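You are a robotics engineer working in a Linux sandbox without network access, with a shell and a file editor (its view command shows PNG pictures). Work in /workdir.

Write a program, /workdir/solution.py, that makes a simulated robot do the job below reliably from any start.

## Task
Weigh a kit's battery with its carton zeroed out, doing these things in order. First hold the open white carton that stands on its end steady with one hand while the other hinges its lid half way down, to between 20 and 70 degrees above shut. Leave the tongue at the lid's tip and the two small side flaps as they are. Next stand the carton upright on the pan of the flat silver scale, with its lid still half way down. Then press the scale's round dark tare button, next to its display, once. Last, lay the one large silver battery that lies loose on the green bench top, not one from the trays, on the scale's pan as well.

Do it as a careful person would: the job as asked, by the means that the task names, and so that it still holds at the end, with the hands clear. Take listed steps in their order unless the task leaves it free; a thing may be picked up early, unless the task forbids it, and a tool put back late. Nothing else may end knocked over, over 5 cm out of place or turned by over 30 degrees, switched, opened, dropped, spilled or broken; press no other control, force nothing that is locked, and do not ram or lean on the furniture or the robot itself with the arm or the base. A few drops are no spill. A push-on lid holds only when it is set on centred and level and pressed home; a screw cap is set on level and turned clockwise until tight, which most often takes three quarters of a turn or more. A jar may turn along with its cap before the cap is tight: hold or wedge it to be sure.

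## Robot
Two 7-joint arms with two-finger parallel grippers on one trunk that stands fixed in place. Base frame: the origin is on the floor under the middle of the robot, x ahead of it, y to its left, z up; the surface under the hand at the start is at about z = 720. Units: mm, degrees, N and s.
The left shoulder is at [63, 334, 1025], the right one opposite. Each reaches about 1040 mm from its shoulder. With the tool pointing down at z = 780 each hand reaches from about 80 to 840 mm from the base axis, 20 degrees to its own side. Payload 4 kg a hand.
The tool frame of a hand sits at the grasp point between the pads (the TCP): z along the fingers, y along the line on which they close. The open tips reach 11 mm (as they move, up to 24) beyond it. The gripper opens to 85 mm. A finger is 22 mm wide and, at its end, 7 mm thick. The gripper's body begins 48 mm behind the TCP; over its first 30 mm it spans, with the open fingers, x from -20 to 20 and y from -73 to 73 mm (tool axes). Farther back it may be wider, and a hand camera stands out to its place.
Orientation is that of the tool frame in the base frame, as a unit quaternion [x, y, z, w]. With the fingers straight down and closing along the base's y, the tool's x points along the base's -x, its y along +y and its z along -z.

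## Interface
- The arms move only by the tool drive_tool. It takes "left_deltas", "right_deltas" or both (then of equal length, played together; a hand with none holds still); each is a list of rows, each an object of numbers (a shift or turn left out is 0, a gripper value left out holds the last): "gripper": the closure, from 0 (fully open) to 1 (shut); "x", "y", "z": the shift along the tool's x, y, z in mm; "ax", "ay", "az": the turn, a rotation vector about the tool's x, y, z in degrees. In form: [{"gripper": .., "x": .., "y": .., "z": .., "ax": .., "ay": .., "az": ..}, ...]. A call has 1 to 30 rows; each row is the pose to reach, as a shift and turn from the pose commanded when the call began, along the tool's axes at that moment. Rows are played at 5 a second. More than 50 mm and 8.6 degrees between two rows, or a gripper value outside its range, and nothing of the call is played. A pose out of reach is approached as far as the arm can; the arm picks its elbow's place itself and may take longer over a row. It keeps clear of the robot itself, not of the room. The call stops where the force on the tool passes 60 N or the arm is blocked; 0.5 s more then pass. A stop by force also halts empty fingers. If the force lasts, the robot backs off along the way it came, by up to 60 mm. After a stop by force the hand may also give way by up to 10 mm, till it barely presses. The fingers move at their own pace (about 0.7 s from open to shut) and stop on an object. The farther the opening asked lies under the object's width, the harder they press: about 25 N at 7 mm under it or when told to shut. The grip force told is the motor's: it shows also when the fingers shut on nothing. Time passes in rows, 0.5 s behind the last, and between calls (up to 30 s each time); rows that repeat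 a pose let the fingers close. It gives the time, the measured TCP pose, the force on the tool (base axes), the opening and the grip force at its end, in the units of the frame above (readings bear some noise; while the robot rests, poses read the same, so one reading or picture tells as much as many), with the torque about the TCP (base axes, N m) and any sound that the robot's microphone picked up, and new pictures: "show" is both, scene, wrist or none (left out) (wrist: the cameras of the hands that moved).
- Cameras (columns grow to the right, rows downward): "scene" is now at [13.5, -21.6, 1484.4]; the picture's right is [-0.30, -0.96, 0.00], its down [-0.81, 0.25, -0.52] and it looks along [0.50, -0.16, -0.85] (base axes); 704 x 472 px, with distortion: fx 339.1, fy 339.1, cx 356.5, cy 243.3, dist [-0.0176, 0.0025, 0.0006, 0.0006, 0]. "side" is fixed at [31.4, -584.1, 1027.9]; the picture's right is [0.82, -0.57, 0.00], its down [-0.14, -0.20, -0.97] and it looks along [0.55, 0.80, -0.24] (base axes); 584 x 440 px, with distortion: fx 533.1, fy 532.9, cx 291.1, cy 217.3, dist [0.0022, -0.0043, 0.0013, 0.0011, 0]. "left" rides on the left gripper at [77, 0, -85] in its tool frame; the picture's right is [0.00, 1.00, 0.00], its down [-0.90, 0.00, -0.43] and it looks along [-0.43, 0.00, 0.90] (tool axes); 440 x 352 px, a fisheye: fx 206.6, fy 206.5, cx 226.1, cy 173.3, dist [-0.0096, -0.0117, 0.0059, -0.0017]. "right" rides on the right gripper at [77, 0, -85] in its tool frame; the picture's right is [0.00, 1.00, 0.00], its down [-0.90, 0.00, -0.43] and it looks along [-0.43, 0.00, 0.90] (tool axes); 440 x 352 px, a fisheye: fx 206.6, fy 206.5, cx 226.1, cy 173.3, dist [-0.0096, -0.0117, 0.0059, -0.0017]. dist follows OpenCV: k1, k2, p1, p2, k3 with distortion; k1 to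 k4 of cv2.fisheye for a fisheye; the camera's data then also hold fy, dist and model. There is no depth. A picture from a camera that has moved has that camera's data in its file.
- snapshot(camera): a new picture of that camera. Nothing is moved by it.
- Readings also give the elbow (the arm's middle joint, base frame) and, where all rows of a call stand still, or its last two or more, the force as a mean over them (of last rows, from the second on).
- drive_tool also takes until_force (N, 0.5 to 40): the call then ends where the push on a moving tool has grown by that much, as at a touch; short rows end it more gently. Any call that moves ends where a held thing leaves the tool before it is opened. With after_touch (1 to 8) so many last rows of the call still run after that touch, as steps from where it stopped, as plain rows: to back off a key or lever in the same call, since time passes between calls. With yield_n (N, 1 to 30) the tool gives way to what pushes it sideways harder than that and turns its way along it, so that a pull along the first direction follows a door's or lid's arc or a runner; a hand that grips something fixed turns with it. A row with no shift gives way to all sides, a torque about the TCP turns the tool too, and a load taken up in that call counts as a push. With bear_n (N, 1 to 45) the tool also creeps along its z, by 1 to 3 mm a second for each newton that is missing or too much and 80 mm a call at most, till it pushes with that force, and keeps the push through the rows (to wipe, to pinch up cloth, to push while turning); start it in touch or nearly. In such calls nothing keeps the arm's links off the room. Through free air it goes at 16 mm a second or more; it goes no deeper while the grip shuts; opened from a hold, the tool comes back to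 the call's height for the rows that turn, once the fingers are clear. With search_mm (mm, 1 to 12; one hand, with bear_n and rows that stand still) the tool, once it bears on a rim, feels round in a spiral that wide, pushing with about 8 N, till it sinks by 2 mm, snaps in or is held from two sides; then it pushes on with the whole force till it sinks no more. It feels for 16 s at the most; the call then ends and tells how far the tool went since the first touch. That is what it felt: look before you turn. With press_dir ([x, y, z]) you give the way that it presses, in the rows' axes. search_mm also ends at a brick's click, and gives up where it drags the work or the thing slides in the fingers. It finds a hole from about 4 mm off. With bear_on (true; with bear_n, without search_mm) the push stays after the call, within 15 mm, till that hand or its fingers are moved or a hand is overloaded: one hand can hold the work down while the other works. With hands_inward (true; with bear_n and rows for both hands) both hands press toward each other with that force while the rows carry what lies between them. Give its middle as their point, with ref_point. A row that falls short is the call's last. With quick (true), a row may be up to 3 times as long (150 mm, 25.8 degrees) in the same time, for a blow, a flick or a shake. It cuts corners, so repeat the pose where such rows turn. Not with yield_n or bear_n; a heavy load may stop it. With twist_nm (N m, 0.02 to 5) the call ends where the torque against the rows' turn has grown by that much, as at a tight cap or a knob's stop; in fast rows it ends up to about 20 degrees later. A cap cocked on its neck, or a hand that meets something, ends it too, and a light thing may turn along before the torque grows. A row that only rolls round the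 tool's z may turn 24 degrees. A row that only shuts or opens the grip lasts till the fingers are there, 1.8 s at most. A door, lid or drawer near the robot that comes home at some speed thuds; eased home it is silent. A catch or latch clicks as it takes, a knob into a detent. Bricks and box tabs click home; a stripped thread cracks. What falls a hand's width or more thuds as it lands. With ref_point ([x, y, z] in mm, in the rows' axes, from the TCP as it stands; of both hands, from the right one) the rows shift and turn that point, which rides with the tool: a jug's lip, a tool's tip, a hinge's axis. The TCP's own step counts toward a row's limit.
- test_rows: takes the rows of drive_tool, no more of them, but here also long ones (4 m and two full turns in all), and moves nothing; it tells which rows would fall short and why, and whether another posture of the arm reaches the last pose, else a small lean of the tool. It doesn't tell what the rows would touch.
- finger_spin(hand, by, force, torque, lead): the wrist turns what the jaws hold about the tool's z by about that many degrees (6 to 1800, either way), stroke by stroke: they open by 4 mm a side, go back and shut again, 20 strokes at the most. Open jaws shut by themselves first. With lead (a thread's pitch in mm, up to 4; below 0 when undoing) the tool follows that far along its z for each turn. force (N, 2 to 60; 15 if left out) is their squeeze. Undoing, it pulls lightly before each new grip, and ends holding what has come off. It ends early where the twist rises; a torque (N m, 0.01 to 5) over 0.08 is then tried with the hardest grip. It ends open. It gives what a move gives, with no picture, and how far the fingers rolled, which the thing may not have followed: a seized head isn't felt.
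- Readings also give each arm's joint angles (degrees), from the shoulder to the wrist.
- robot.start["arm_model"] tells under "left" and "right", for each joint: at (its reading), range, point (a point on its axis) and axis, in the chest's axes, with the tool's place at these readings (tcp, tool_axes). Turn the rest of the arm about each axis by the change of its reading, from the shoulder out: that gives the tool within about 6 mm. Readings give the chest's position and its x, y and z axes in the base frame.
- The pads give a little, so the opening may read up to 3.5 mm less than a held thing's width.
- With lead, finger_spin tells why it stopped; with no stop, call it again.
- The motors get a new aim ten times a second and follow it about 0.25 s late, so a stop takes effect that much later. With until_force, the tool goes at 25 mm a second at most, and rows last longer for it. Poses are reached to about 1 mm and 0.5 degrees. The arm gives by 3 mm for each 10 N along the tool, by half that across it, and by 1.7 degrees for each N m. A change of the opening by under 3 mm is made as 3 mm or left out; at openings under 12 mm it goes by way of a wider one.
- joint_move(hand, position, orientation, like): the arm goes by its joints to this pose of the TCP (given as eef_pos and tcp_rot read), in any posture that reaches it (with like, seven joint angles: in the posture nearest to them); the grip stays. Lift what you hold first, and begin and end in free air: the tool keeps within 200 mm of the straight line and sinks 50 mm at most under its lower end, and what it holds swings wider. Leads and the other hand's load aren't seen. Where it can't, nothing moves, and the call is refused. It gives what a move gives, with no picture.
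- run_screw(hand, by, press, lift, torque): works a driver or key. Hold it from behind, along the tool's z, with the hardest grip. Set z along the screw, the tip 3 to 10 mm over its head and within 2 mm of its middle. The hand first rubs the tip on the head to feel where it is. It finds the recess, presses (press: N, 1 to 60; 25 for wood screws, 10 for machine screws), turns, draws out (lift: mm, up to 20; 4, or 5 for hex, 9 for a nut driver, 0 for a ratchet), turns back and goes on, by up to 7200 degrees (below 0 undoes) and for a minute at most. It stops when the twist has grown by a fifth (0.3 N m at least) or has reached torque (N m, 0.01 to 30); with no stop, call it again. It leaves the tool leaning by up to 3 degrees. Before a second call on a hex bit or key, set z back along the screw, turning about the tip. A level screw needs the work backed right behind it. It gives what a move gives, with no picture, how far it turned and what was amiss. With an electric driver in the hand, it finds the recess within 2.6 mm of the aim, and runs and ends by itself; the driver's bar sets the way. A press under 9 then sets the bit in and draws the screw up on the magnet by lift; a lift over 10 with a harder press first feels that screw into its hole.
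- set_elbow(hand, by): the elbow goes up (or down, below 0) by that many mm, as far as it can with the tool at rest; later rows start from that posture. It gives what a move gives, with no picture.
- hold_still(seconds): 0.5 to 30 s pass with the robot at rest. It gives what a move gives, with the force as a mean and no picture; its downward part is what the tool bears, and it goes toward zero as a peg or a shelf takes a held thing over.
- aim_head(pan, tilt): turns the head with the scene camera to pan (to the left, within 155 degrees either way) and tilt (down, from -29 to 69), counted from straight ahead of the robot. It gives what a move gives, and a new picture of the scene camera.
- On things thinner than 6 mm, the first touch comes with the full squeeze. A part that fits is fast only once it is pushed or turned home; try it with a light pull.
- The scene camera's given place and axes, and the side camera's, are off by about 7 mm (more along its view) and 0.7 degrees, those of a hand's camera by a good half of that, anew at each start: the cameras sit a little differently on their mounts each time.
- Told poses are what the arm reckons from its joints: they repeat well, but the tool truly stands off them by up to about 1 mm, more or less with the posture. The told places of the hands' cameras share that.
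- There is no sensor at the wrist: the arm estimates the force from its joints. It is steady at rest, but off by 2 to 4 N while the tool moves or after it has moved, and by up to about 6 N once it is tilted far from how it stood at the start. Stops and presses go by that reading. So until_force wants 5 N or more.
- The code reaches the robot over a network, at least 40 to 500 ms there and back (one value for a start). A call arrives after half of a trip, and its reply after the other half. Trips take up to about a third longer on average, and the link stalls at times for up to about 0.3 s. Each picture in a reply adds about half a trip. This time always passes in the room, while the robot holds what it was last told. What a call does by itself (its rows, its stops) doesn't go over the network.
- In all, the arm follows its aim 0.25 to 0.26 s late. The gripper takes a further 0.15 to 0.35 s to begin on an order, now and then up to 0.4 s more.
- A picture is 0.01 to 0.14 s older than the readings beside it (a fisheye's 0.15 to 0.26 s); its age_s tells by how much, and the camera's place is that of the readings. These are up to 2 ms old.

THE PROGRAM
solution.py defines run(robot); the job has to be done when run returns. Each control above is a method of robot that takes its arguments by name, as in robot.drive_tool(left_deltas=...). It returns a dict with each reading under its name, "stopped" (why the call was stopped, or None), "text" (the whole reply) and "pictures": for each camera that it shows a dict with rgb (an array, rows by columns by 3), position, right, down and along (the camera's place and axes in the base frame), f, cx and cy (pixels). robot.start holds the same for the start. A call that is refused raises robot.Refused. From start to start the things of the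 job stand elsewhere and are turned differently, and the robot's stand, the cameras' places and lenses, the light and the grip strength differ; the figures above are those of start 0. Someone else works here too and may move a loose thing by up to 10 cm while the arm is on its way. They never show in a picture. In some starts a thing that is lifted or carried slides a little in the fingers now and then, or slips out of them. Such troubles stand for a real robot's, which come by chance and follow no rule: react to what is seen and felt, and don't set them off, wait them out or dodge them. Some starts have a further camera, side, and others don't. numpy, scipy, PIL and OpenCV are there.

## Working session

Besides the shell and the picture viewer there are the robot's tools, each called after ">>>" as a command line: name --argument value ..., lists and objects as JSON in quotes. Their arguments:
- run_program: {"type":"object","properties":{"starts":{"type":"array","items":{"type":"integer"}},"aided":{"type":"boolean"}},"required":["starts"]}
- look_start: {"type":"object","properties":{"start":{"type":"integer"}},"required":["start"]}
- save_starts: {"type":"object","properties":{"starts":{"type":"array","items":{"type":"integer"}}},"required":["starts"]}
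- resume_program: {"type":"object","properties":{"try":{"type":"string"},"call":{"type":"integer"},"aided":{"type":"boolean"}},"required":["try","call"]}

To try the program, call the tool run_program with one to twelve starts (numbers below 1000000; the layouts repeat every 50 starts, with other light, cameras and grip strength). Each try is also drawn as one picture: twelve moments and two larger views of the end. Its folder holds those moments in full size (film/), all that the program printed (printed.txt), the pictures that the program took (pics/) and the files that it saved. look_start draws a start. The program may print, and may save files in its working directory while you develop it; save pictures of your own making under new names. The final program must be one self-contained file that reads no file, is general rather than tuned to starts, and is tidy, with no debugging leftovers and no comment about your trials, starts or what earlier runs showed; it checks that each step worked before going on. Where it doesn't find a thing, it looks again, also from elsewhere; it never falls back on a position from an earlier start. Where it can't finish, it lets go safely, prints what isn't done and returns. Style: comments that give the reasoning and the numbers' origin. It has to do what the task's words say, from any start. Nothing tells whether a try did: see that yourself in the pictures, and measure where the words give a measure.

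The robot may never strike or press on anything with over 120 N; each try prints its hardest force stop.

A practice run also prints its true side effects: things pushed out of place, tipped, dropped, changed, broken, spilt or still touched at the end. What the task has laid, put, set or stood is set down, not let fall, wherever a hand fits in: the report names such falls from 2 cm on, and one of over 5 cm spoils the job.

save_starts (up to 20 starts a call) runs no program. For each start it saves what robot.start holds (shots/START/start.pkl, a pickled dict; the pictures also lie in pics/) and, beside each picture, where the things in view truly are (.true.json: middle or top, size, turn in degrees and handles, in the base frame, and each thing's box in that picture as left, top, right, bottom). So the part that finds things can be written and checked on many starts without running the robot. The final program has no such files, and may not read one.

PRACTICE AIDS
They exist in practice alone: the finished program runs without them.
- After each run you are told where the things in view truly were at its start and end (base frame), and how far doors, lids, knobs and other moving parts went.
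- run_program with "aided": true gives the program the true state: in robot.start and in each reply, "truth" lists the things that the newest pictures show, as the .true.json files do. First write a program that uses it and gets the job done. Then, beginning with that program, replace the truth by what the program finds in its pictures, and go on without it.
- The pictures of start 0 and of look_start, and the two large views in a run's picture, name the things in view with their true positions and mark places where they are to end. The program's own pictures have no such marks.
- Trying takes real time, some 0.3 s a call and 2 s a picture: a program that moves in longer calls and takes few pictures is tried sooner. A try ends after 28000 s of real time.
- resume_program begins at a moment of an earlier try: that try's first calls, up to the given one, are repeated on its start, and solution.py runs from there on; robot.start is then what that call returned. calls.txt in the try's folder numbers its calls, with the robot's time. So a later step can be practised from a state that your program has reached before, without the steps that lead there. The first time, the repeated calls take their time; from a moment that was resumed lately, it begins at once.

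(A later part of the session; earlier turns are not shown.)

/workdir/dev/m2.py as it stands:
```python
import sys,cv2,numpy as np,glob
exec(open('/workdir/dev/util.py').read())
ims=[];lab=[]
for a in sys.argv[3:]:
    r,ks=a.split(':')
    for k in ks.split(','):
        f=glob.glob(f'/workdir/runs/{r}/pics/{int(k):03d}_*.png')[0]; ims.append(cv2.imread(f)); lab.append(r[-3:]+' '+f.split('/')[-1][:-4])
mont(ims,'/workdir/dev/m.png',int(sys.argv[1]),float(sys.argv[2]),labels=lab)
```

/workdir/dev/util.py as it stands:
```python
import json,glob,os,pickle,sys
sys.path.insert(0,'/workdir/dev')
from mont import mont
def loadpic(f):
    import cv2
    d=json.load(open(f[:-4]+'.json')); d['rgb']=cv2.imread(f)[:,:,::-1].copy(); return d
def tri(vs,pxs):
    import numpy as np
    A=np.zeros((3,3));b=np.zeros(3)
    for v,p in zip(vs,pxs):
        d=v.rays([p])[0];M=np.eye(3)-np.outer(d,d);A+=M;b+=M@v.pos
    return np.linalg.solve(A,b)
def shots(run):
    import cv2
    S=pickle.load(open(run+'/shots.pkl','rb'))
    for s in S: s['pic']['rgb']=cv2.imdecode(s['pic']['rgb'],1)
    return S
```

```bash
cd /workdir; sed -n 1,330p src/f_job.py
```

```text
# --------------------------------------------------------------------------- the job

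class Load:
    """A thing in the fingers, which the hand's camera keeps an eye on."""

    def __init__(self, body, hand, shape, foot, thing, release):
        self.body, self.hand, self.shape, self.foot = body, hand, shape, foot
        self.origin, self.width, self.release = thing, body.opening(hand), release
        # Later pictures are compared with how it looks now, which takes out the camera's error.
        seen = match(shape, thing, [body.look(hand)])
        self.score = seen.score
        self.first_seen = self.last_seen = seen.pose.within(body.pose(hand))
        self.truly = thing.within(seen.pose)

    def pose(self):
        return self.body.pose(self.hand).holding(self.last_seen).holding(self.truly)

    def tool_for(self, goal):
        return carrying(self.body.pose(self.hand), self.pose(), goal)

    def is_gone(self):
        """Empty fingers close by the squeeze that was asked for."""
        return self.body.opening(self.hand) < self.width - SQUEEZE / 2

    def has_slid(self, scale):
        """Look at it; between the pads it can sink and rock, and shift as little as they give."""
        tool, view = self.body.pose(self.hand), self.body.look(self.hand)
        first, last = tool.holding(self.first_seen), tool.holding(self.last_seen)
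        closing = tool.R[:, 1]

        def near(pose, spread):
            # So near the camera a millimetre sideways is 3 pixels, which would spoil the match.
            return fit(self.shape, pose, [view], spread, 1.0, np.array([UP, closing / 2]), closing, tool.p)

        # It cannot sink through what is under it. Little having happened is the likelier
        # case, so a pose farther off has to fit clearly better.
        floor = resting(scale, first).p[2] - 6
        seen = near(last, 1.5)
        others = [near(first.at_height(z), 4.0) for z in np.arange(first.p[2], floor, -9.0)]
        possible = [found for found in others if found.pose.p[2] > floor]
        best = max(possible, key=lambda found: found.score, default=seen)
        seen = best if best.score > seen.score + 0.12 else seen
        self.score = seen.score
        # Half of its room over the pan, which is twice what the fit wavers by.
        limit = 9.0 if self.shape is CELL else 5.0
        if np.linalg.norm(seen.pose.world(self.foot) - last.world(self.foot), axis=1).max() < limit:
            return False
        self.last_seen = seen.pose.within(tool)
        return True

    def resting_place(self, scale):
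        """Where it is; but from the scale's rim or button, back toward where it was taken."""
        now = self.pose()
        for place in in_steps([spot(now.p, now.yaw), spot(self.origin.p, now.yaw)], 5.0, 5.0):
            foot = place.world(self.foot)
            if inside_pan(scale, foot) > 0 or off_scale(scale, foot).min() > 12:
                break
        return resting(scale, place)


def display_picture(view, scale):
    """The display as seen from straight above, without its mean brightness."""
    x, y = np.meshgrid(np.arange(-10, 10.1, 0.5), np.arange(-27, 27.1, 0.5))
    grey = view.sample(view.grey, scale.world(np.stack([x, y, 0 * x], axis=-1) + (*DISPLAY_AT, SCALE_H)))
    return grey - np.median(grey)


def has_moved(pose, before):
    """Whether two poses differ by more than twice the error of one that was found from afar."""
    return np.linalg.norm(pose.p - before.p) > 15 or abs(wrap(pose.yaw - before.yaw)) > 20


class Job:
    """The steps. Each looks afresh at what it needs, so after a trouble it can be run again."""

    def __init__(self, robot):
        self.body = Body(robot)
        self.scale = self.carton = self.cell = self.clutter = None
        self.lid = LID_OPEN
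        self.hold = self.load = None
        self.troubles = 0        # in the step at hand
        self.cramped = 0         # how often the hand met something where the battery now lies
        self.tared = False

    # ---- looking

    def get_ready(self):
        """Open the hands, gauge their cameras by the fingers, and turn the head to the bench's middle."""
        for hand in HANDS:
            self.body.grip(hand, FULL_OPENING)
            self.body.mount[hand] += mount_error(self.body.look(hand), self.body.pose(hand))
        self.body.call("aim_head", pan=0, tilt=60)

    def look_round(self, with_cell=False):
        """Find the things with all three cameras, from one pair of lookouts after another."""
        for turn in range(len(LOOKOUTS)):
            # After repeated trouble the first pair may be what misleads, so begin with another.
            for hand, pose in LOOKOUTS[(turn + self.troubles // 2) % len(LOOKOUTS)].items():
                self.body.send(hand, pose)
            views = [self.body.look(camera) for camera in CAMERAS]
            error = head_error(views[2], views[:2])
            views[2].place += error
            scale = find_scale(views, self.scale)
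            carton = scale and find_carton(views, scale, self.carton, self.lid)
            cell = carton and (find_cell(views, scale, self.cell) if with_cell else self.cell)
            if carton and (cell or not with_cell):
                self.scale, self.carton, self.cell, self.clutter = scale, carton, cell, Clutter(views)
                self.body.mount["scene"] += error
                return
        raise Trouble(("the battery" if carton else "the standing carton" if scale else "the scale")
                      + " is not to be seen")

    def carton_field(self):
        """Distances to all but the carton and the scale, each with the air that it hides from the cameras."""
        return self.clutter.without((self.carton, 75, 55, math.inf), (self.scale, 130, 105, math.inf))

    def cell_field(self):
        """Likewise for the battery, which hides little air: what is higher beside it is a neighbour."""
        return self.clutter.without((self.cell, 85, 45, 60), (self.scale, 130, 105, math.inf))

    def still_there(self, name, shape, pose, view):
        """The thing's exact pose from close by; someone may have moved it meanwhile."""
        found = fit(shape, pose, [view], 4.0).pose
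        least = NEAR_MATCH if pose.p[2] < PAN_Z else PAN_MATCH
        if has_moved(found, pose) or match(shape, found, [view]).score < least:
            raise Trouble(f"{name} is not where it was")
        return found

    def see_carton(self, hand):
        shape = carton_shape(self.lid)
        self.carton = self.still_there("the carton", shape, self.carton, self.body.look(hand))

    def see_cell(self, hand):
        self.cell = self.still_there("the battery", CELL, self.cell, self.body.look(hand))

    def scale_has_moved(self):
        """With the carton and an arm over it less of it shows, so a new place has to fit far better."""
        views = [self.body.look(camera, carton_balls(self.carton)) for camera in CAMERAS]
        found = find_scale(views, self.scale)
        moved = (found is not None and has_moved(found, self.scale)
                 and match(SCALE, found, views).score > match(SCALE, self.scale, views).score + 0.15)
        self.scale = found if moved else self.scale
        return moved

    # ---- moving

    def begin(self, hand, route, opening):
        """Park the other hand and swing to a route's start; False if the robot finds no way."""
        self.body.send(other(hand), PARK[other(hand)])
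        self.body.grip(hand, opening)
        try:
            self.body.enter(hand, route)
        except Refusal:
            return False
        return True

    def set_down(self, goal):
        """Lower the load on to this pose until it is felt to stand, and open the fingers."""
        hand, low = self.load.hand, self.load.tool_for(goal)
        height = max(8.0, self.load.pose().p[2] - goal.p[2])
        self.body.drive(hand, [low.shifted(UP * height)], 8.0, 3.0, until_force=10)
        # Short rows keep the push near 10 N, though the stop comes 0.25 s late. They go on
        # for more than the scale's height, so that nothing is let go of in the air. The force
        # reading may jump as the arm sets off, so a touch that comes early is tried once more.
        for _ in range(2):
            self.body.drive(hand, [low.shifted(-UP * 22)], 1.5, 2.0, until_force=5)
            if self.body.pose(hand).p[2] < low.p[2] + 4:
                break
        self.body.grip(hand, self.load.release)
        self.load = None

    def unload(self):
        """Be rid of the load, and note where it is to be looked for."""
        load = self.load
        place = resting(self.scale, load.pose()) if load.is_gone() else load.resting_place(self.scale)
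        if load.shape is CELL:
            self.cell = place
        else:
            self.carton = place
        if load.is_gone():
            self.load = None
        else:
            self.set_down(place)

    def let_go(self):
        """Set down what is held, and take both hands up and out to their sides."""
        # The higher hand goes first: it may be in the lower one's way.
        for hand in sorted(HANDS, key=lambda hand: -self.body.pose(hand).p[2]):
            if self.load and self.load.hand == hand:
                self.unload()
            self.body.send(hand, PARK[hand])
        self.hold = None

    # ---- the carton

    def take_carton(self):
        """Take hold of the carton where it stands."""
        self.look_round()
        plans = plan_holds(self.body, self.carton, self.lid, self.carton_field())
        # After repeated trouble, try the next hold in line.
        for _, hold, route in plans[min(self.troubles // 2, len(plans) - 1):]:
            if self.begin(hold.hand, route, hold.opening):
                break
        else:
            raise Trouble("no hand has a way to the carton")
        # Look before each stretch; at 42 mm the fingertips are about to pass the carton's edge.
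        for short, step in ((75.0, 35.0), (42.0, 12.0), (0.0, 12.0)):
            self.see_carton(hold.hand)
            self.body.move(hold.hand, [hold.poses(self.carton)[-1].backed(short)], step)
        self.close_on_carton(hold)

    def close_on_carton(self, hold):
        self.see_carton(hold.hand)
        width = self.body.grip(hold.hand, hold.width - SQUEEZE)
        # The pads have centred and squared it, and it still stands.
        tool = self.body.pose(hold.hand)
        closing = unit(tool.R[:, 1] * (1, 1, 0))
        centred = self.carton.p - closing * closing.dot(self.carton.p - tool.p)
        self.carton = spot(centred, azimuth_of(tool.R[:, 2]) - hold.side)
        self.hold = hold
        self.note_carton_held()
        # The pads give, so the opening may read up to 3.5 mm under the width.
        if not -3.5 < width - hold.width < 2.5 or self.load.score < NEAR_MATCH:
            self.body.grip(hold.hand, hold.opening)
            self.hold = self.load = None
            raise Trouble(f"the fingers did not close on the carton (opening {width:.0f} mm)")

    def note_carton_held(self):
        shape = carton_shape(self.lid)
        self.load = Load(self.body, self.hold.hand, shape, CARTON_FOOT, self.carton, self.hold.opening)

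    def fold_lid(self):
        """Hold the carton, push the lid down with the other hand, and measure where it stays."""
        self.take_carton()
        holder, pusher = self.hold.hand, other(self.hold.hand)
        far = heading(self.carton.yaw + self.hold.side)
        self.lid, aim = lid_angle(self.body.look(holder), self.carton, self.lid), self.hold.lid_aim
        for _ in range(3):
            if self.lid <= LID_DONE:
                break
            holding_arm = self.body.balls(holder)
            route, lean, slant = plan_push(self.body, pusher, self.carton, far, holding_arm, self.lid)
            if route.cost > 200:
                raise Trouble("the free hand has no way to the lid")
            way_in, arc, way_back = push_poses(self.carton, far, self.lid, aim, lean, slant)
            self.body.grip(pusher, 0.0)
            self.body.enter(pusher, route)
            self.body.move(pusher, way_in[1:2], 25.0)
            # The lid gives under less than the arm can feel: 12 N mean that something else was met.
            met = (self.body.drive(pusher, way_in[2:], 12.0, until_force=12)
                   or self.body.drive(pusher, arc, 3.0, 3.0, until_force=12))
            if met:
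                way_back = [self.body.pose(pusher).backed(60.0), way_in[0]]
            self.body.move(pusher, way_back, 25.0)
            self.lid = lid_angle(self.body.look(holder), self.carton, self.lid if met else LID_GOAL)
            # A lid that stayed too high is given more, but not so much that it could end under 30.
            aim = max(aim - 0.8 * (self.lid - LID_GOAL), self.hold.lid_aim - 15.0)
        self.body.send(pusher, PARK[pusher])
        self.check_lid()
        self.note_carton_held()

    def carry_carton(self, stops):
        """Carry it along, leg by leg; False as soon as it has slid in the fingers."""
        for leg in legs(stops, self.scale):
            self.body.move(self.hold.hand, [self.load.tool_for(step) for step in leg], 14.0, 4.5)
            slid = self.load.has_slid(self.scale)
            self.carton = self.load.pose()
            if self.load.is_gone() or self.load.score < FAR_MATCH:
                raise Trouble("the carton is no longer seen in the fingers")
            if slid:
                return False
        return True

    def regrip_carton(self):
        """Stand the carton down, and take it at the right height again."""
        self.unload()
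        self.see_carton(self.hold.hand)
        self.body.move(self.hold.hand, [self.hold.poses(self.carton)[-1]], 10.0, 4.0)
        self.close_on_carton(self.hold)

    def stand_carton(self):
        """Carry the carton to the pan, stand it there, and see that it stands with its lid as it was."""
        if self.load is None:
            self.fold_lid()
        hand, field = self.hold.hand, self.carton_field()
        for _ in range(10):
            stops = plan_stand(self.body, self.hold, self.carton, self.scale, field)
            if self.carry_carton(stops) and not self.scale_has_moved():
                break
            # After a small slide it goes on as it now hangs; after 15 mm the fingers near the lid.
            if self.body.pose(hand).p[2] - self.carton.p[2] > self.hold.height + 15:
                self.regrip_carton()
        else:
            raise Trouble("the carton keeps sliding in the fingers")
        self.carton = stops[-1].at_height(PAN_Z)
        self.set_down(self.carton)
        self.hold = None
        self.body.move(hand, [self.body.pose(hand).backed(70.0)], 15.0)
        self.see_carton(hand)
        self.lid = lid_angle(self.body.look(hand), self.carton, self.lid)
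        self.body.rise(hand, 0.0)
        self.look_round()
        self.check_carton()

    def check_carton(self):
        # Poses found from afar are good to some 8 mm, and it was stood 15 mm inside.
        if inside_pan(self.scale, self.carton.world(CARTON_FOOT)) < -3:
            raise Trouble("the carton does not stand on the pan")
        self.check_lid()

    def check_lid(self):
        # The task's 20 to 70, less the measure's error at the end toward which the lid creeps.
        if not 20 <= self.lid <= 66:
            raise Trouble(f"the lid stands at {self.lid:.0f} degrees")

    # ---- the button

    def tare(self):
        """Press the button once, with nothing but the carton on the pan."""
        if self.tared:
            return
        if self.troubles:
            self.look_round()
            self.check_carton()
        for _, hand, side, route in plan_press(self.body, self.scale, self.carton):
            if self.begin(hand, route, 0.0):
                break
        else:
            raise Trouble("no hand has a way to the tare button")
        self.scale = self.still_there("the scale", SCALE, self.scale, self.body.look(hand))
```

```bash
cd /workdir; sed -n '331,$p' src/f_job.py; cat dev/wrap.py
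```

```text
        hover = press_pose(self.scale, side).shifted(UP * 45)
        self.body.move(hand, [hover])
        before = self.body.look(hand)
        self.scale = self.still_there("the scale", SCALE, self.scale, before)
        if button_shows([before], self.scale) < 0.25:
            raise Trouble("the tare button is not under the fingers")
        press = press_pose(self.scale, side)
        self.body.move(hand, [press.shifted(UP * 8)], 15.0)
        # Its 2 mm of travel and the arm's give at 7 N take less than these 10 mm. The way
        # back is part of the same call, so that the key is not held down.
        rows = self.body.rows(hand, [press.shifted(-UP * depth) for depth in range(-6, 11, 2)])
        rows += [{"z": -6}, {"z": -14}]
        reply = self.body.call("drive_tool", **{hand + "_deltas": rows}, until_force=7, after_touch=2)
        self.tared = "click" in str(reply.get("heard"))
        self.body.move(hand, [hover], 15.0)
        # A second press is made only if there was no click and the figures are as they were.
        after = self.body.look(hand)
        change = np.abs(display_picture(after, self.scale) - display_picture(before, self.scale))
        self.tared = self.tared or np.mean(change > 0.3) > 0.02
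        self.body.rise(hand)
        if not self.tared:
            raise Trouble("the button did not click and the display did not change")

    # ---- the battery

    def reach_cell(self, hand, grasp):
        """Bring the open fingers down beside the battery; grasp gives their pose for its own."""
        # Look before each stretch. At 100 mm the fingertips are about to dip between the
        # neighbours, and at 16 mm they are just over the battery's top.
        self.see_cell(hand)
        self.body.move(hand, [grasp(self.cell).backed(100.0)])
        self.see_cell(hand)
        for short in (16.0, 16.0, 0.0):
            pose = grasp(self.cell).backed(short)
            self.body.drive(hand, [pose], 5.0, until_force=8)
            self.see_cell(hand)
            if self.body.pose(hand).p[2] > pose.p[2] + 3:
                self.cramped += 1
                raise Trouble("the hand met something beside the battery")

    def sweep_rim(self):
        """Push the battery off the scale's rim with the shut fingers."""
        for _, hand, route in plan_sweep(self.body, self.cell, self.scale):
            if self.begin(hand, route, 0.0):
                break
        else:
            raise Trouble("no hand has a way to the battery")
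        self.body.move(hand, route.poses[1:2])
        # A battery that leans steeply wedges under the fingertip, and takes more than a touch to tip over.
        if not self.body.drive(hand, route.poses[2:3], 4.0, until_force=6):
            self.body.drive(hand, route.poses[3:], 4.0, until_force=18)
        self.body.rise(hand)

    def draw_cell_out(self):
        """Pinch the battery where there is room for the hand, and draw it off its neighbours."""
        plans = plan_pinch(self.body, self.cell, self.scale, self.cell_field())
        # After the hand has met something twice, try the next pinch in line.
        for _, hand, pinch, route in plans[min(self.cramped // 2, len(plans) - 1):]:
            if self.begin(hand, route, pinch.opening):
                break
        else:
            raise Trouble("no hand has a way to the battery")
        self.reach_cell(hand, lambda cell: pinch.poses(cell)[1])
        self.body.grip(hand, pinch.width - SQUEEZE)
        self.body.drive(hand, [pinch.poses(self.cell)[2]], 5.0, exact=False, until_force=10)
        self.body.grip(hand, pinch.opening)
        self.body.rise(hand)
        self.cramped = 0

    def move_cell(self):
        """Take the battery, carry it along the best way and lay it down."""
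        plans = plan_cell(self.body, self.cell, self.scale, self.carton, self.cell_field())
        for _, hand, flip, stops, route in plans:
            if self.begin(hand, route, CELL_OPENING):
                break
        else:
            raise Trouble("no hand has a way to the battery")
        self.take_cell(hand, flip)
        for stop in stops:
            stopped = self.body.drive(hand, [self.load.tool_for(stop)], 18.0, 5.0)
            if self.load.is_gone():
                raise Trouble("the battery slipped out of the fingers")
            if stopped:
                raise Trouble(f"the {hand} hand was stopped: {stopped}")
            # The fingers have only its 9 mm to hold by, so after a slide it is taken anew.
            if self.load.has_slid(self.scale) and stop is not stops[-1]:
                raise Trouble("the battery has slid in the fingers")
        self.cell = resting(self.scale, stops[-1])
        self.set_down(self.cell)
        self.body.move(hand, [self.body.pose(hand).backed(70.0)], 15.0)
        self.see_cell(hand)
        self.body.rise(hand, 0.0)

    def take_cell(self, hand, flip):
        # Should it have fallen near the button, the fingers stay over that.
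        near_button = np.linalg.norm(self.scale.local(self.cell.p) - (*BUTTON_AT, SCALE_H)) < 45
        self.reach_cell(hand, lambda cell: cell_grasp(cell, flip).backed(BUTTON_RISE * near_button))
        width = self.body.grip(hand, CELL_W - SQUEEZE)
        if not -3.5 < width - CELL_W < 2.5:
            self.body.grip(hand, CELL_OPENING)
            self.cell = None     # what was seen there may not have been it
            raise Trouble(f"the fingers did not close on the battery (opening {width:.0f} mm)")
        # The pads have centred and squared it; along its length it lies where it was seen.
        tool = self.body.pose(hand)
        along = tool.R[:, 0]
        held = spot(tool.p + along * along.dot(self.cell.p - tool.p), azimuth_of(along) - flip)
        self.load = Load(self.body, hand, CELL, CELL_BODY, held.at_height(self.cell.p[2]), CELL_W + 14.0)

    def cell_is_on_pan(self):
        return inside_pan(self.scale, self.cell.world(CELL_BODY)) > 0

    def lay_cell(self):
        """Get the battery on to the pan from wherever it lies, and check the carton once more."""
        self.look_round(with_cell=True)
        # If it slipped out over the rim it may lean on that, and cannot be taken as it lies.
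        at_rim = off_scale(self.scale, self.cell.world(CELL_BODY)).min() < 6
        if at_rim and not lies_on_scale(self.cell, self.scale):
            self.sweep_rim()
            self.look_round(with_cell=True)
        for _ in range(4):
            if self.cell_is_on_pan():
                return self.check_carton()
            field = self.cell_field()
            free = not self.cramped and any(has_room(self.cell, flip, self.scale, field) for flip in FLIPS)
            if free or lies_on_scale(self.cell, self.scale):
                self.move_cell()
            else:
                self.draw_cell_out()
            # On the pan it has just been seen from close by, which tells more than a look from afar.
            self.look_round(with_cell=not self.cell_is_on_pan())
        raise Trouble("the battery does not lie on the pan")

    def attempt(self, step, tries):
        """Run a step till it has worked; after a trouble let go and begin it anew."""
        for self.troubles in range(tries):
            # Whatever went wrong, the robot is not to be left holding things.
            try:
                step()
                return True
            except Exception as trouble:
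                print(f"Trouble: {trouble}.")
            try:
                self.let_go()
            except Exception as trouble:
                print(f"Trouble in letting go: {trouble}.")
        return False


def run(robot):
    job = Job(robot)
    # Each step with its number of tries; most for the battery, which is the easiest to move or lose.
    steps = [("get the hands and cameras ready", job.get_ready, 2),
             ("hinge the carton's lid half way down", job.fold_lid, 6),
             ("stand the carton on the pan", job.stand_carton, 5),
             ("press the tare button", job.tare, 4),
             ("lay the battery on the pan", job.lay_cell, 10)]
    for number, (_, step, tries) in enumerate(steps):
        if not job.attempt(step, tries):
            print("Not done: " + "; ".join(name for name, _, _ in steps[number:]) + ".")
            return
    print(f"Done: the carton stands on the pan with its lid at about {job.lid:.0f} degrees, "
          "the scale is tared and the battery lies on the pan.")


# ---- dev instrumentation
import pickle, traceback, builtins
LOG=[]; SHOTS=[]; TRUTH={}; NOW=[0]
def log(*a): LOG.append('%5.0f '%NOW[0]+' '.join(map(str,a)))
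def print(*a): log('PRINT',*a); builtins.print(str(a[0])[:150])
Pose.tilt=property(lambda self: math.degrees(math.acos(min(1.0, self.R[2, 2]))))
def _f(p): return '(%.0f %.0f %.0f y%.0f t%.0f)'%(*p.p,p.yaw,p.tilt) if p is not None else 'None'
def _t(w='CBSL'):
    o=[]
    for k,n in (('bar-marked carton','C'),('large battery','B'),('packing scale','S')):
        if k in TRUTH and n in w:
            t=TRUTH[k]; c=np.array(t['centre'],float)
            if n=='B': c=c-heading(t['yaw'])*16
            o.append('%s(%.0f %.0f %.0f y%.0f t%.0f)'%(n,c[0],c[1],t['foot_top_z'][0],t['yaw']+90*(n=='S'),t['tilt']))
    if 'bar-marked carton lid' in TRUTH and 'L' in w: o.append('lid %.0f'%TRUTH['bar-marked carton lid']['now'])
    return ' '.join(o)
_call=Body.call
def call(self,control,**kw):
    import sys
    try: r=_call(self,control,**kw)
    except Refusal as e: log('REFUSED',e); raise
    NOW[0]=r.get('time_s',NOW[0])
    for t in r.get('truth') or []: TRUTH[t['name']]=t
    if control=='test_rows' and 'every row is in reach' not in r['text']: log('SHORT',r['text'][:200])
    if r.get('stopped') or r.get('heard'): log('   stop',str(r.get('stopped'))[:75],r.get('heard'),*[(h,np.round(r[h+'_eef_pos'][2],1),np.round(r[h+'_ft_force'][2])) for h in HANDS if h+'_deltas' in kw])
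    if control in('drive_tool','joint_move'):
        for h in HANDS:
            tr=true_room(placed(hand_balls(self.opening(h)),self.pose(h))); CLOSE[0]=min(CLOSE[0],(*tr,h,round(NOW[0])))
    if control=='snapshot':
        q=dict(r['pictures'][kw['camera']]); q['rgb']=cv2.imencode('.png',np.asarray(q['rgb']))[1]
        fr=sys._getframe(2)
        SHOTS.append(dict(tag=fr.f_code.co_name,cam=kw['camera'],pic=q,truth=dict(TRUTH),mount={h:m.copy() for h,m in self.mount.items()},t=NOW[0],state={k:v for k,v in self.state.items() if k not in('pictures','truth','text','arm_model')}))
    return r
Body.call=call
def _wrap(name,show):
    f=globals()[name]
    def g(*a,**k):
        r=f(*a,**k); log(name,show(r,*a)); return r
    globals()[name]=g
_wrap('mount_error',lambda r,*a:r.round(1))
for _n,_w in(('find_scale','S'),('find_carton','C'),('find_cell','B')): _wrap(_n,lambda r,*a,w=_w:f'#{len(SHOTS)-1} '+_f(r)+' '+_t(w))
_hs=Load.has_slid
def hs(self,scale):
    ex=self.pose(); r=_hs(self,scale); log('slid' if r else 'held',f'#{len(SHOTS)-1}',_f(self.pose()),'%.2f'%self.score,('exp '+_f(ex)) if r else '',_t('B' if self.shape is CELL else 'CS')); return r
Load.has_slid=hs
_li=Load.__init__
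def li(self,*a):
    _li(self,*a); log('load',f'#{len(SHOTS)-1}',_f(self.pose()),'%.2f'%self.score,'off',self.truly.p.round(1),'%.1f'%self.truly.yaw,_t('B' if self.shape is CELL else 'C'))
Load.__init__=li
_hr=has_room
def has_room(cell,flip,scale,field):
    r=_hr(cell,flip,scale,field); b=placed(hand_balls(CELL_OPENING),cell_grasp(cell,flip)); log('room',flip,r,round(float(Clutter.room(field,b).min())),true_room(b)); return r
OBST=('rubber stamp','clear kit tub','kit tub lid','sealed kit carton','ink pad','parts scoop','tape dispenser')
def true_room(balls):
    best=(999,'')
    for t in TRUTH.values():
        if t.get('size') and len(t['size'])==3 and 'centre' in t and not any(w in t['name'] for w in('bar-marked','large battery','packing scale','lot card')):
            P=spot(t['centre'],t.get('yaw') or 0); d=(np.linalg.norm(np.maximum(np.abs(P.local(balls[...,:3]))-np.array(t['size'])/2,0),axis=-1)-balls[...,3]).min()
            best=min(best,(round(float(d)),t['name']))
    return best
CLOSE=[(999,)]
_wrap('display_picture',lambda r,*a:DISP.append(r) or (round(float(np.mean(np.abs(DISP[-1]-DISP[-2])>0.3)),3) if len(DISP)%2==0 else ''))
DISP=[]
_wrap('plan_pinch',lambda r,*a:[(round(p[0]),p[1],p[2].side,round(p[3].cost)) for p in r])
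_wrap('lid_angle',lambda r,*a:f'#{len(SHOTS)-1} {r} '+_t('L'))
_wrap('plan_holds',lambda r,*a:[(round(p[0]),*p[1],round(p[2].cost)) for p in r[:3]])
_wrap('plan_stand',lambda r,*a:' '.join(map(_f,r)))
_wrap('plan_press',lambda r,*a:[(round(p[0]),p[1],p[2]) for p in r[:2]])
_wrap('plan_cell',lambda r,*a:[(round(p[0]),p[1],p[2],round(p[4].cost)) for p in r]+list(map(_f,r[0][3] if r else [])))
_st=Job.still_there
def st(self,name,shape,pose,view):
    f=fit(shape,pose,[view],4.0); log('still',f'#{len(SHOTS)-1}',name[4:],_f(f.pose),'%.2f was'%match(shape,f.pose,[view]).score,_f(pose),_t(name[4].upper())); return _st(self,name,shape,pose,view)
Job.still_there=st
for _n in('regrip_carton','draw_cell_out','sweep_rim','let_go','set_down'):
    def _mk(n,f):
        def g(self,*a):
            log('>',n,*map(_f,a)); r=f(self,*a); log('<',n); return r
        return g
    setattr(Job,_n,_mk(_n,getattr(Job,_n)))
_run=run
def run(robot):
    try: _run(robot)
    finally:
        log('END',_t(),'closest',CLOSE[0]); pickle.dump(SHOTS,open('shots.pkl','wb')); open('log.txt','w').write('\n'.join(LOG)+'\n')
```

```bash
cd /workdir; python dev/m2.py 4 1.0 023_start40:47,64,74,81,88,91,95,98,102,118,136,150
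```

```text
(no output)
```

View /workdir/dev/m.png

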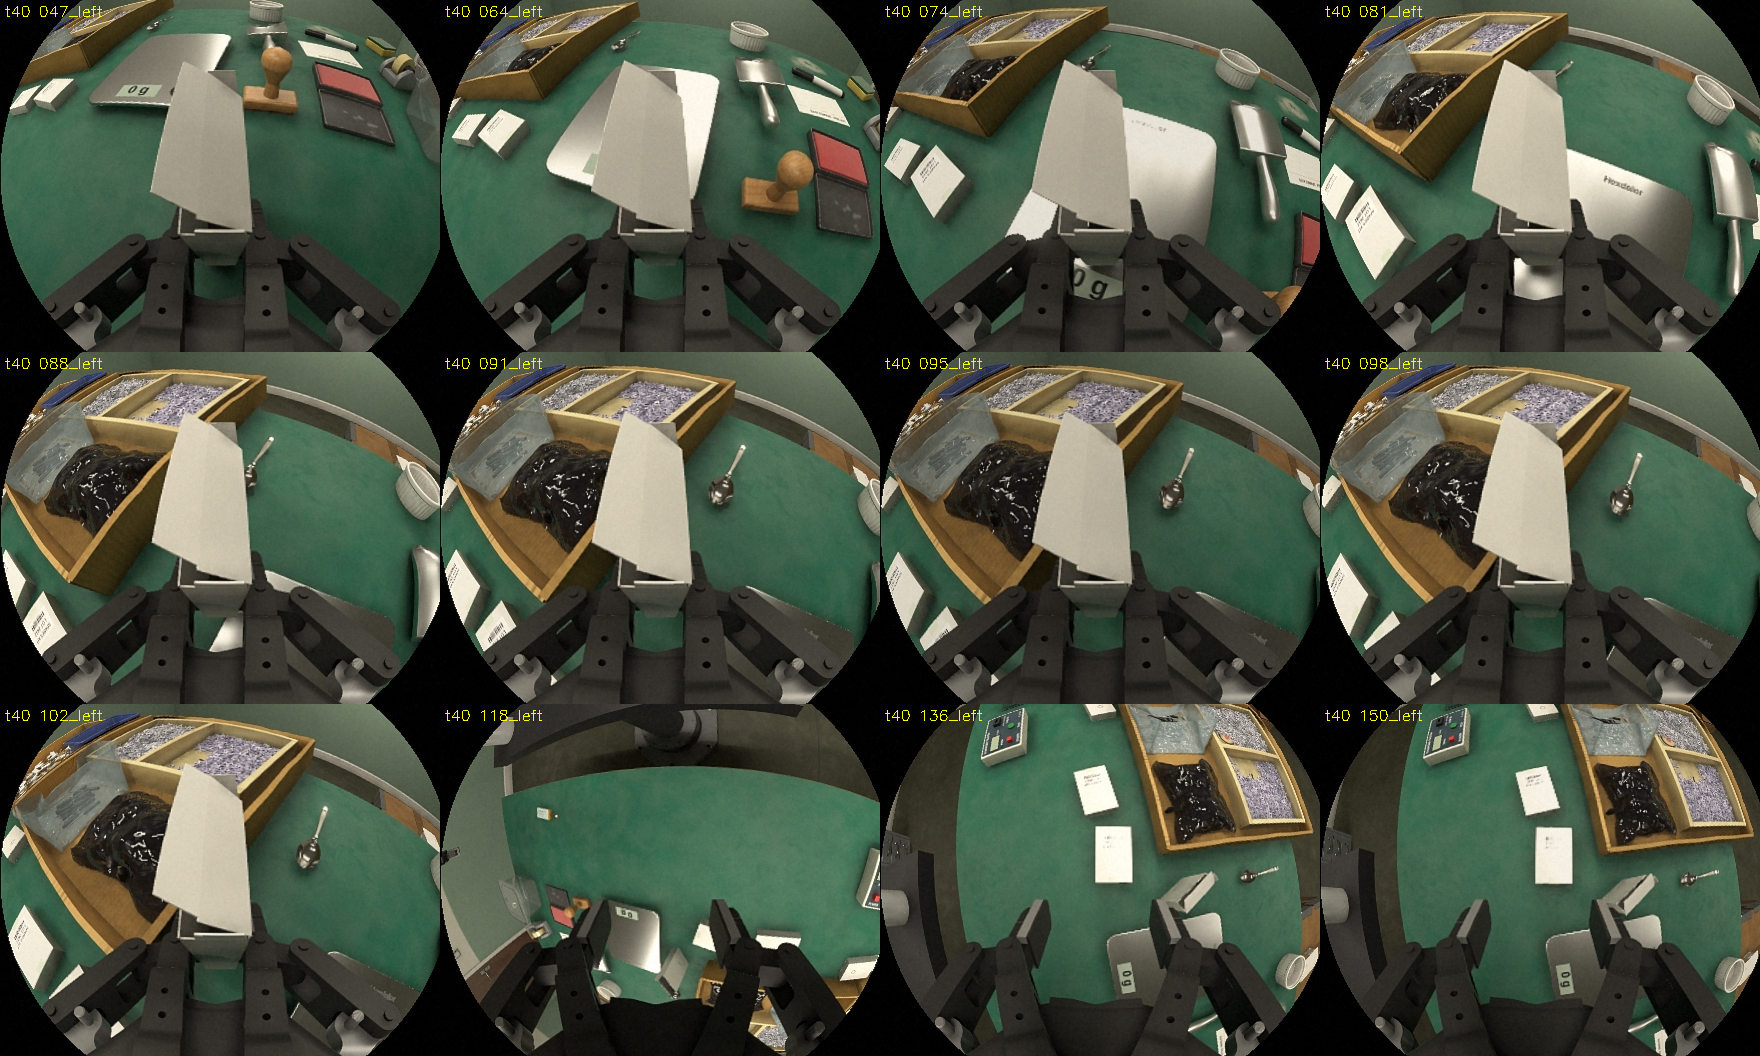

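```bash
cd /workdir; cat src/c_view.py
```

```text
# --------------------------------------------------------------------------- pictures

class View:
    """A picture with its camera, and for each pixel how unlike the green bench it is."""

    def __init__(self, picture, robot_balls):
        self.rgb = np.asarray(picture["rgb"], np.float32)
        self.place = np.array(picture["position"], float)
        self.axes = np.array([picture["right"], picture["down"], picture["along"]], float)
        self.focal = np.array([picture["f"], picture.get("fy", picture["f"])])
        self.centre = np.array([picture["cx"], picture["cy"]])
        self.dist = np.array(picture.get("dist", np.zeros(5)), float)
        self.fisheye = picture.get("model") == "fisheye"
        smooth = cv2.GaussianBlur(self.rgb, (0, 0), 0.7)
        self.grey = np.log(smooth.mean(axis=2) + 8)
        # Green over red is the bench's mark: shadows leave it alone, and dividing by the
        # bench's own value takes out most of a colour cast.
        greenness = np.log((smooth[..., 1] + 6) / (smooth[..., 0] + 6))
        bench = greenness > 0.3
        typical = np.median(greenness[bench]) if bench.any() else 0.6
        self.thing = np.clip((0.85 - greenness / typical) / 0.5, 0, 1).astype(np.float32)
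        self.yellow = np.log((smooth[..., 0] + 8) / (smooth[..., 2] + 8))
        # A hand camera sits inside the balls that cover it; those hide nothing from it.
        near = np.linalg.norm(robot_balls[:, :3] - self.place, axis=1) < robot_balls[:, 3] + 15
        self.robot_balls = robot_balls[~near]

    def project(self, points):
        """Pixels for points in space, by OpenCV's two lens models."""
        x, y, z = np.moveaxis((np.asarray(points, float) - self.place) @ self.axes.T, -1, 0)
        k = self.dist
        if self.fisheye:
            r = np.hypot(x, y) + 1e-9
            angle = np.arctan2(r, z)
            a2 = np.minimum(angle ** 2, 2.0)     # the polynomial holds only inside the picture
            gain = angle * (1 + a2 * (k[0] + a2 * (k[1] + a2 * (k[2] + a2 * k[3])))) / r
            return np.stack([x * gain, y * gain], axis=-1) * self.focal + self.centre
        x, y = x / np.maximum(z, 1.0), y / np.maximum(z, 1.0)
        r2 = np.minimum(x * x + y * y, 4.0)
        gain = 1 + r2 * (k[0] + r2 * (k[1] + r2 * k[4]))
        return np.stack([x * gain + 2 * k[2] * x * y + k[3] * (r2 + 2 * x * x),
                         y * gain + 2 * k[3] * x * y + k[2] * (r2 + 2 * y * y)],
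                        axis=-1) * self.focal + self.centre

    def sample(self, image, points, outside=0.0):
        """The image's values where points in space show; the points may have any shape."""
        pixels = self.project(points).astype(np.float32)
        flat = np.pad(pixels.reshape(-1, 2), ((0, -pixels[..., 0].size % 512 + 512), (0, 0)))
        values = cv2.remap(image, flat.reshape(-1, 512, 2), None, cv2.INTER_LINEAR, borderValue=outside)
        return values.ravel()[:pixels[..., 0].size].reshape(pixels.shape[:-1])

    def sees(self, points):
        """Whether each point is inside the picture and not behind the robot."""
        pixels = self.project(points)
        inside = np.all((pixels > 2) & (pixels < np.array(self.grey.shape[::-1]) - 3), axis=-1)
        # The fisheye's round picture ends about 62 degrees off its axis.
        rays = unit(points - self.place)
        inside &= rays @ self.axes[2] > cos(60.0)
        reach = np.linalg.norm(points - self.place, axis=-1, keepdims=True)
        centres = self.robot_balls[:, :3] - self.place
        along = rays @ centres.T
        miss = np.sum(centres ** 2, axis=1) - along ** 2
        return inside & ~np.any((along > 0) & (along < reach) & (miss < self.robot_balls[:, 3] ** 2), axis=-1)


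class Clutter:
    """Where something may stand on the bench, as a grid of 10 mm cells.

    A cell is free if any picture shows bench behind it; what is left is an outer bound
    of the things, so nearness to it is a cost and not a ban.
    """
    CELL = 10.0
    LOW = np.array([100.0, -520.0, BENCH_Z + 5])
    SHAPE = (82, 112, 12)

    def __init__(self, views):
        self.centres = self.LOW + self.CELL * np.moveaxis(np.indices(self.SHAPE), 0, -1)
        taken = np.ones(self.SHAPE, bool)
        for view in views:
            # Widen the things by 3 pixels, about the error of the cameras' places.
            solid = cv2.morphologyEx((view.thing > 0.5).astype(np.uint8), cv2.MORPH_OPEN, np.ones((2, 2)))
            solid = cv2.dilate(solid, np.ones((7, 7))).astype(np.float32)
            taken[taken] = view.sample(solid, self.centres[taken], 1.0) > 0.5
        # Nothing floats in the air, but a tub may widen upward, by one cell in four.
        for z in range(1, self.SHAPE[2]):
            below = taken[..., z - 1]
            taken[..., z] &= below if z % 4 else ndimage.binary_dilation(below, np.ones((3, 3)))
        # The floor before the bench is not green either, and from over the bench it hides up
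        # to 50 mm of air. Only its lowest layer is kept: a kerb that loads are not to cross.
        edge = np.argmax(taken[..., 0].mean(axis=1) < 0.7)
        taken[:edge + 5, :, 1:] = False
        self.taken = ndimage.binary_opening(taken, np.ones((2, 2, 1)))       # slivers are no things

    def without(self, *boxes):
        """The distance field, less what stands in these boxes (pose, half length, half width, height)."""
        taken = self.taken.copy()
        for pose, half_x, half_y, height in boxes:
            x, y, z = np.moveaxis(pose.local(self.centres), -1, 0)
            taller = np.any(taken & (z > height), axis=2, keepdims=True)
            taken &= taller | (np.abs(x) > half_x) | (np.abs(y) > half_y)
        outside, inside = (ndimage.distance_transform_edt(cells) for cells in (~taken, taken))
        return np.where(taken, 0.5 - inside, outside - 0.5) * self.CELL

    @classmethod
    def room(cls, field, balls):
        """How far each ball stays from what the field holds."""
        index = (balls[..., :3] - cls.LOW) / cls.CELL
        inside = np.clip(index, 0, np.array(cls.SHAPE) - 1)
        near = ndimage.map_coordinates(field, inside.reshape(-1, 3).T, order=1).reshape(balls.shape[:-1])
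        beyond = cls.CELL * np.linalg.norm(index - inside, axis=-1)
        return np.where(beyond > 0, np.hypot(np.maximum(near, 0), beyond), near) - balls[..., 3]
```

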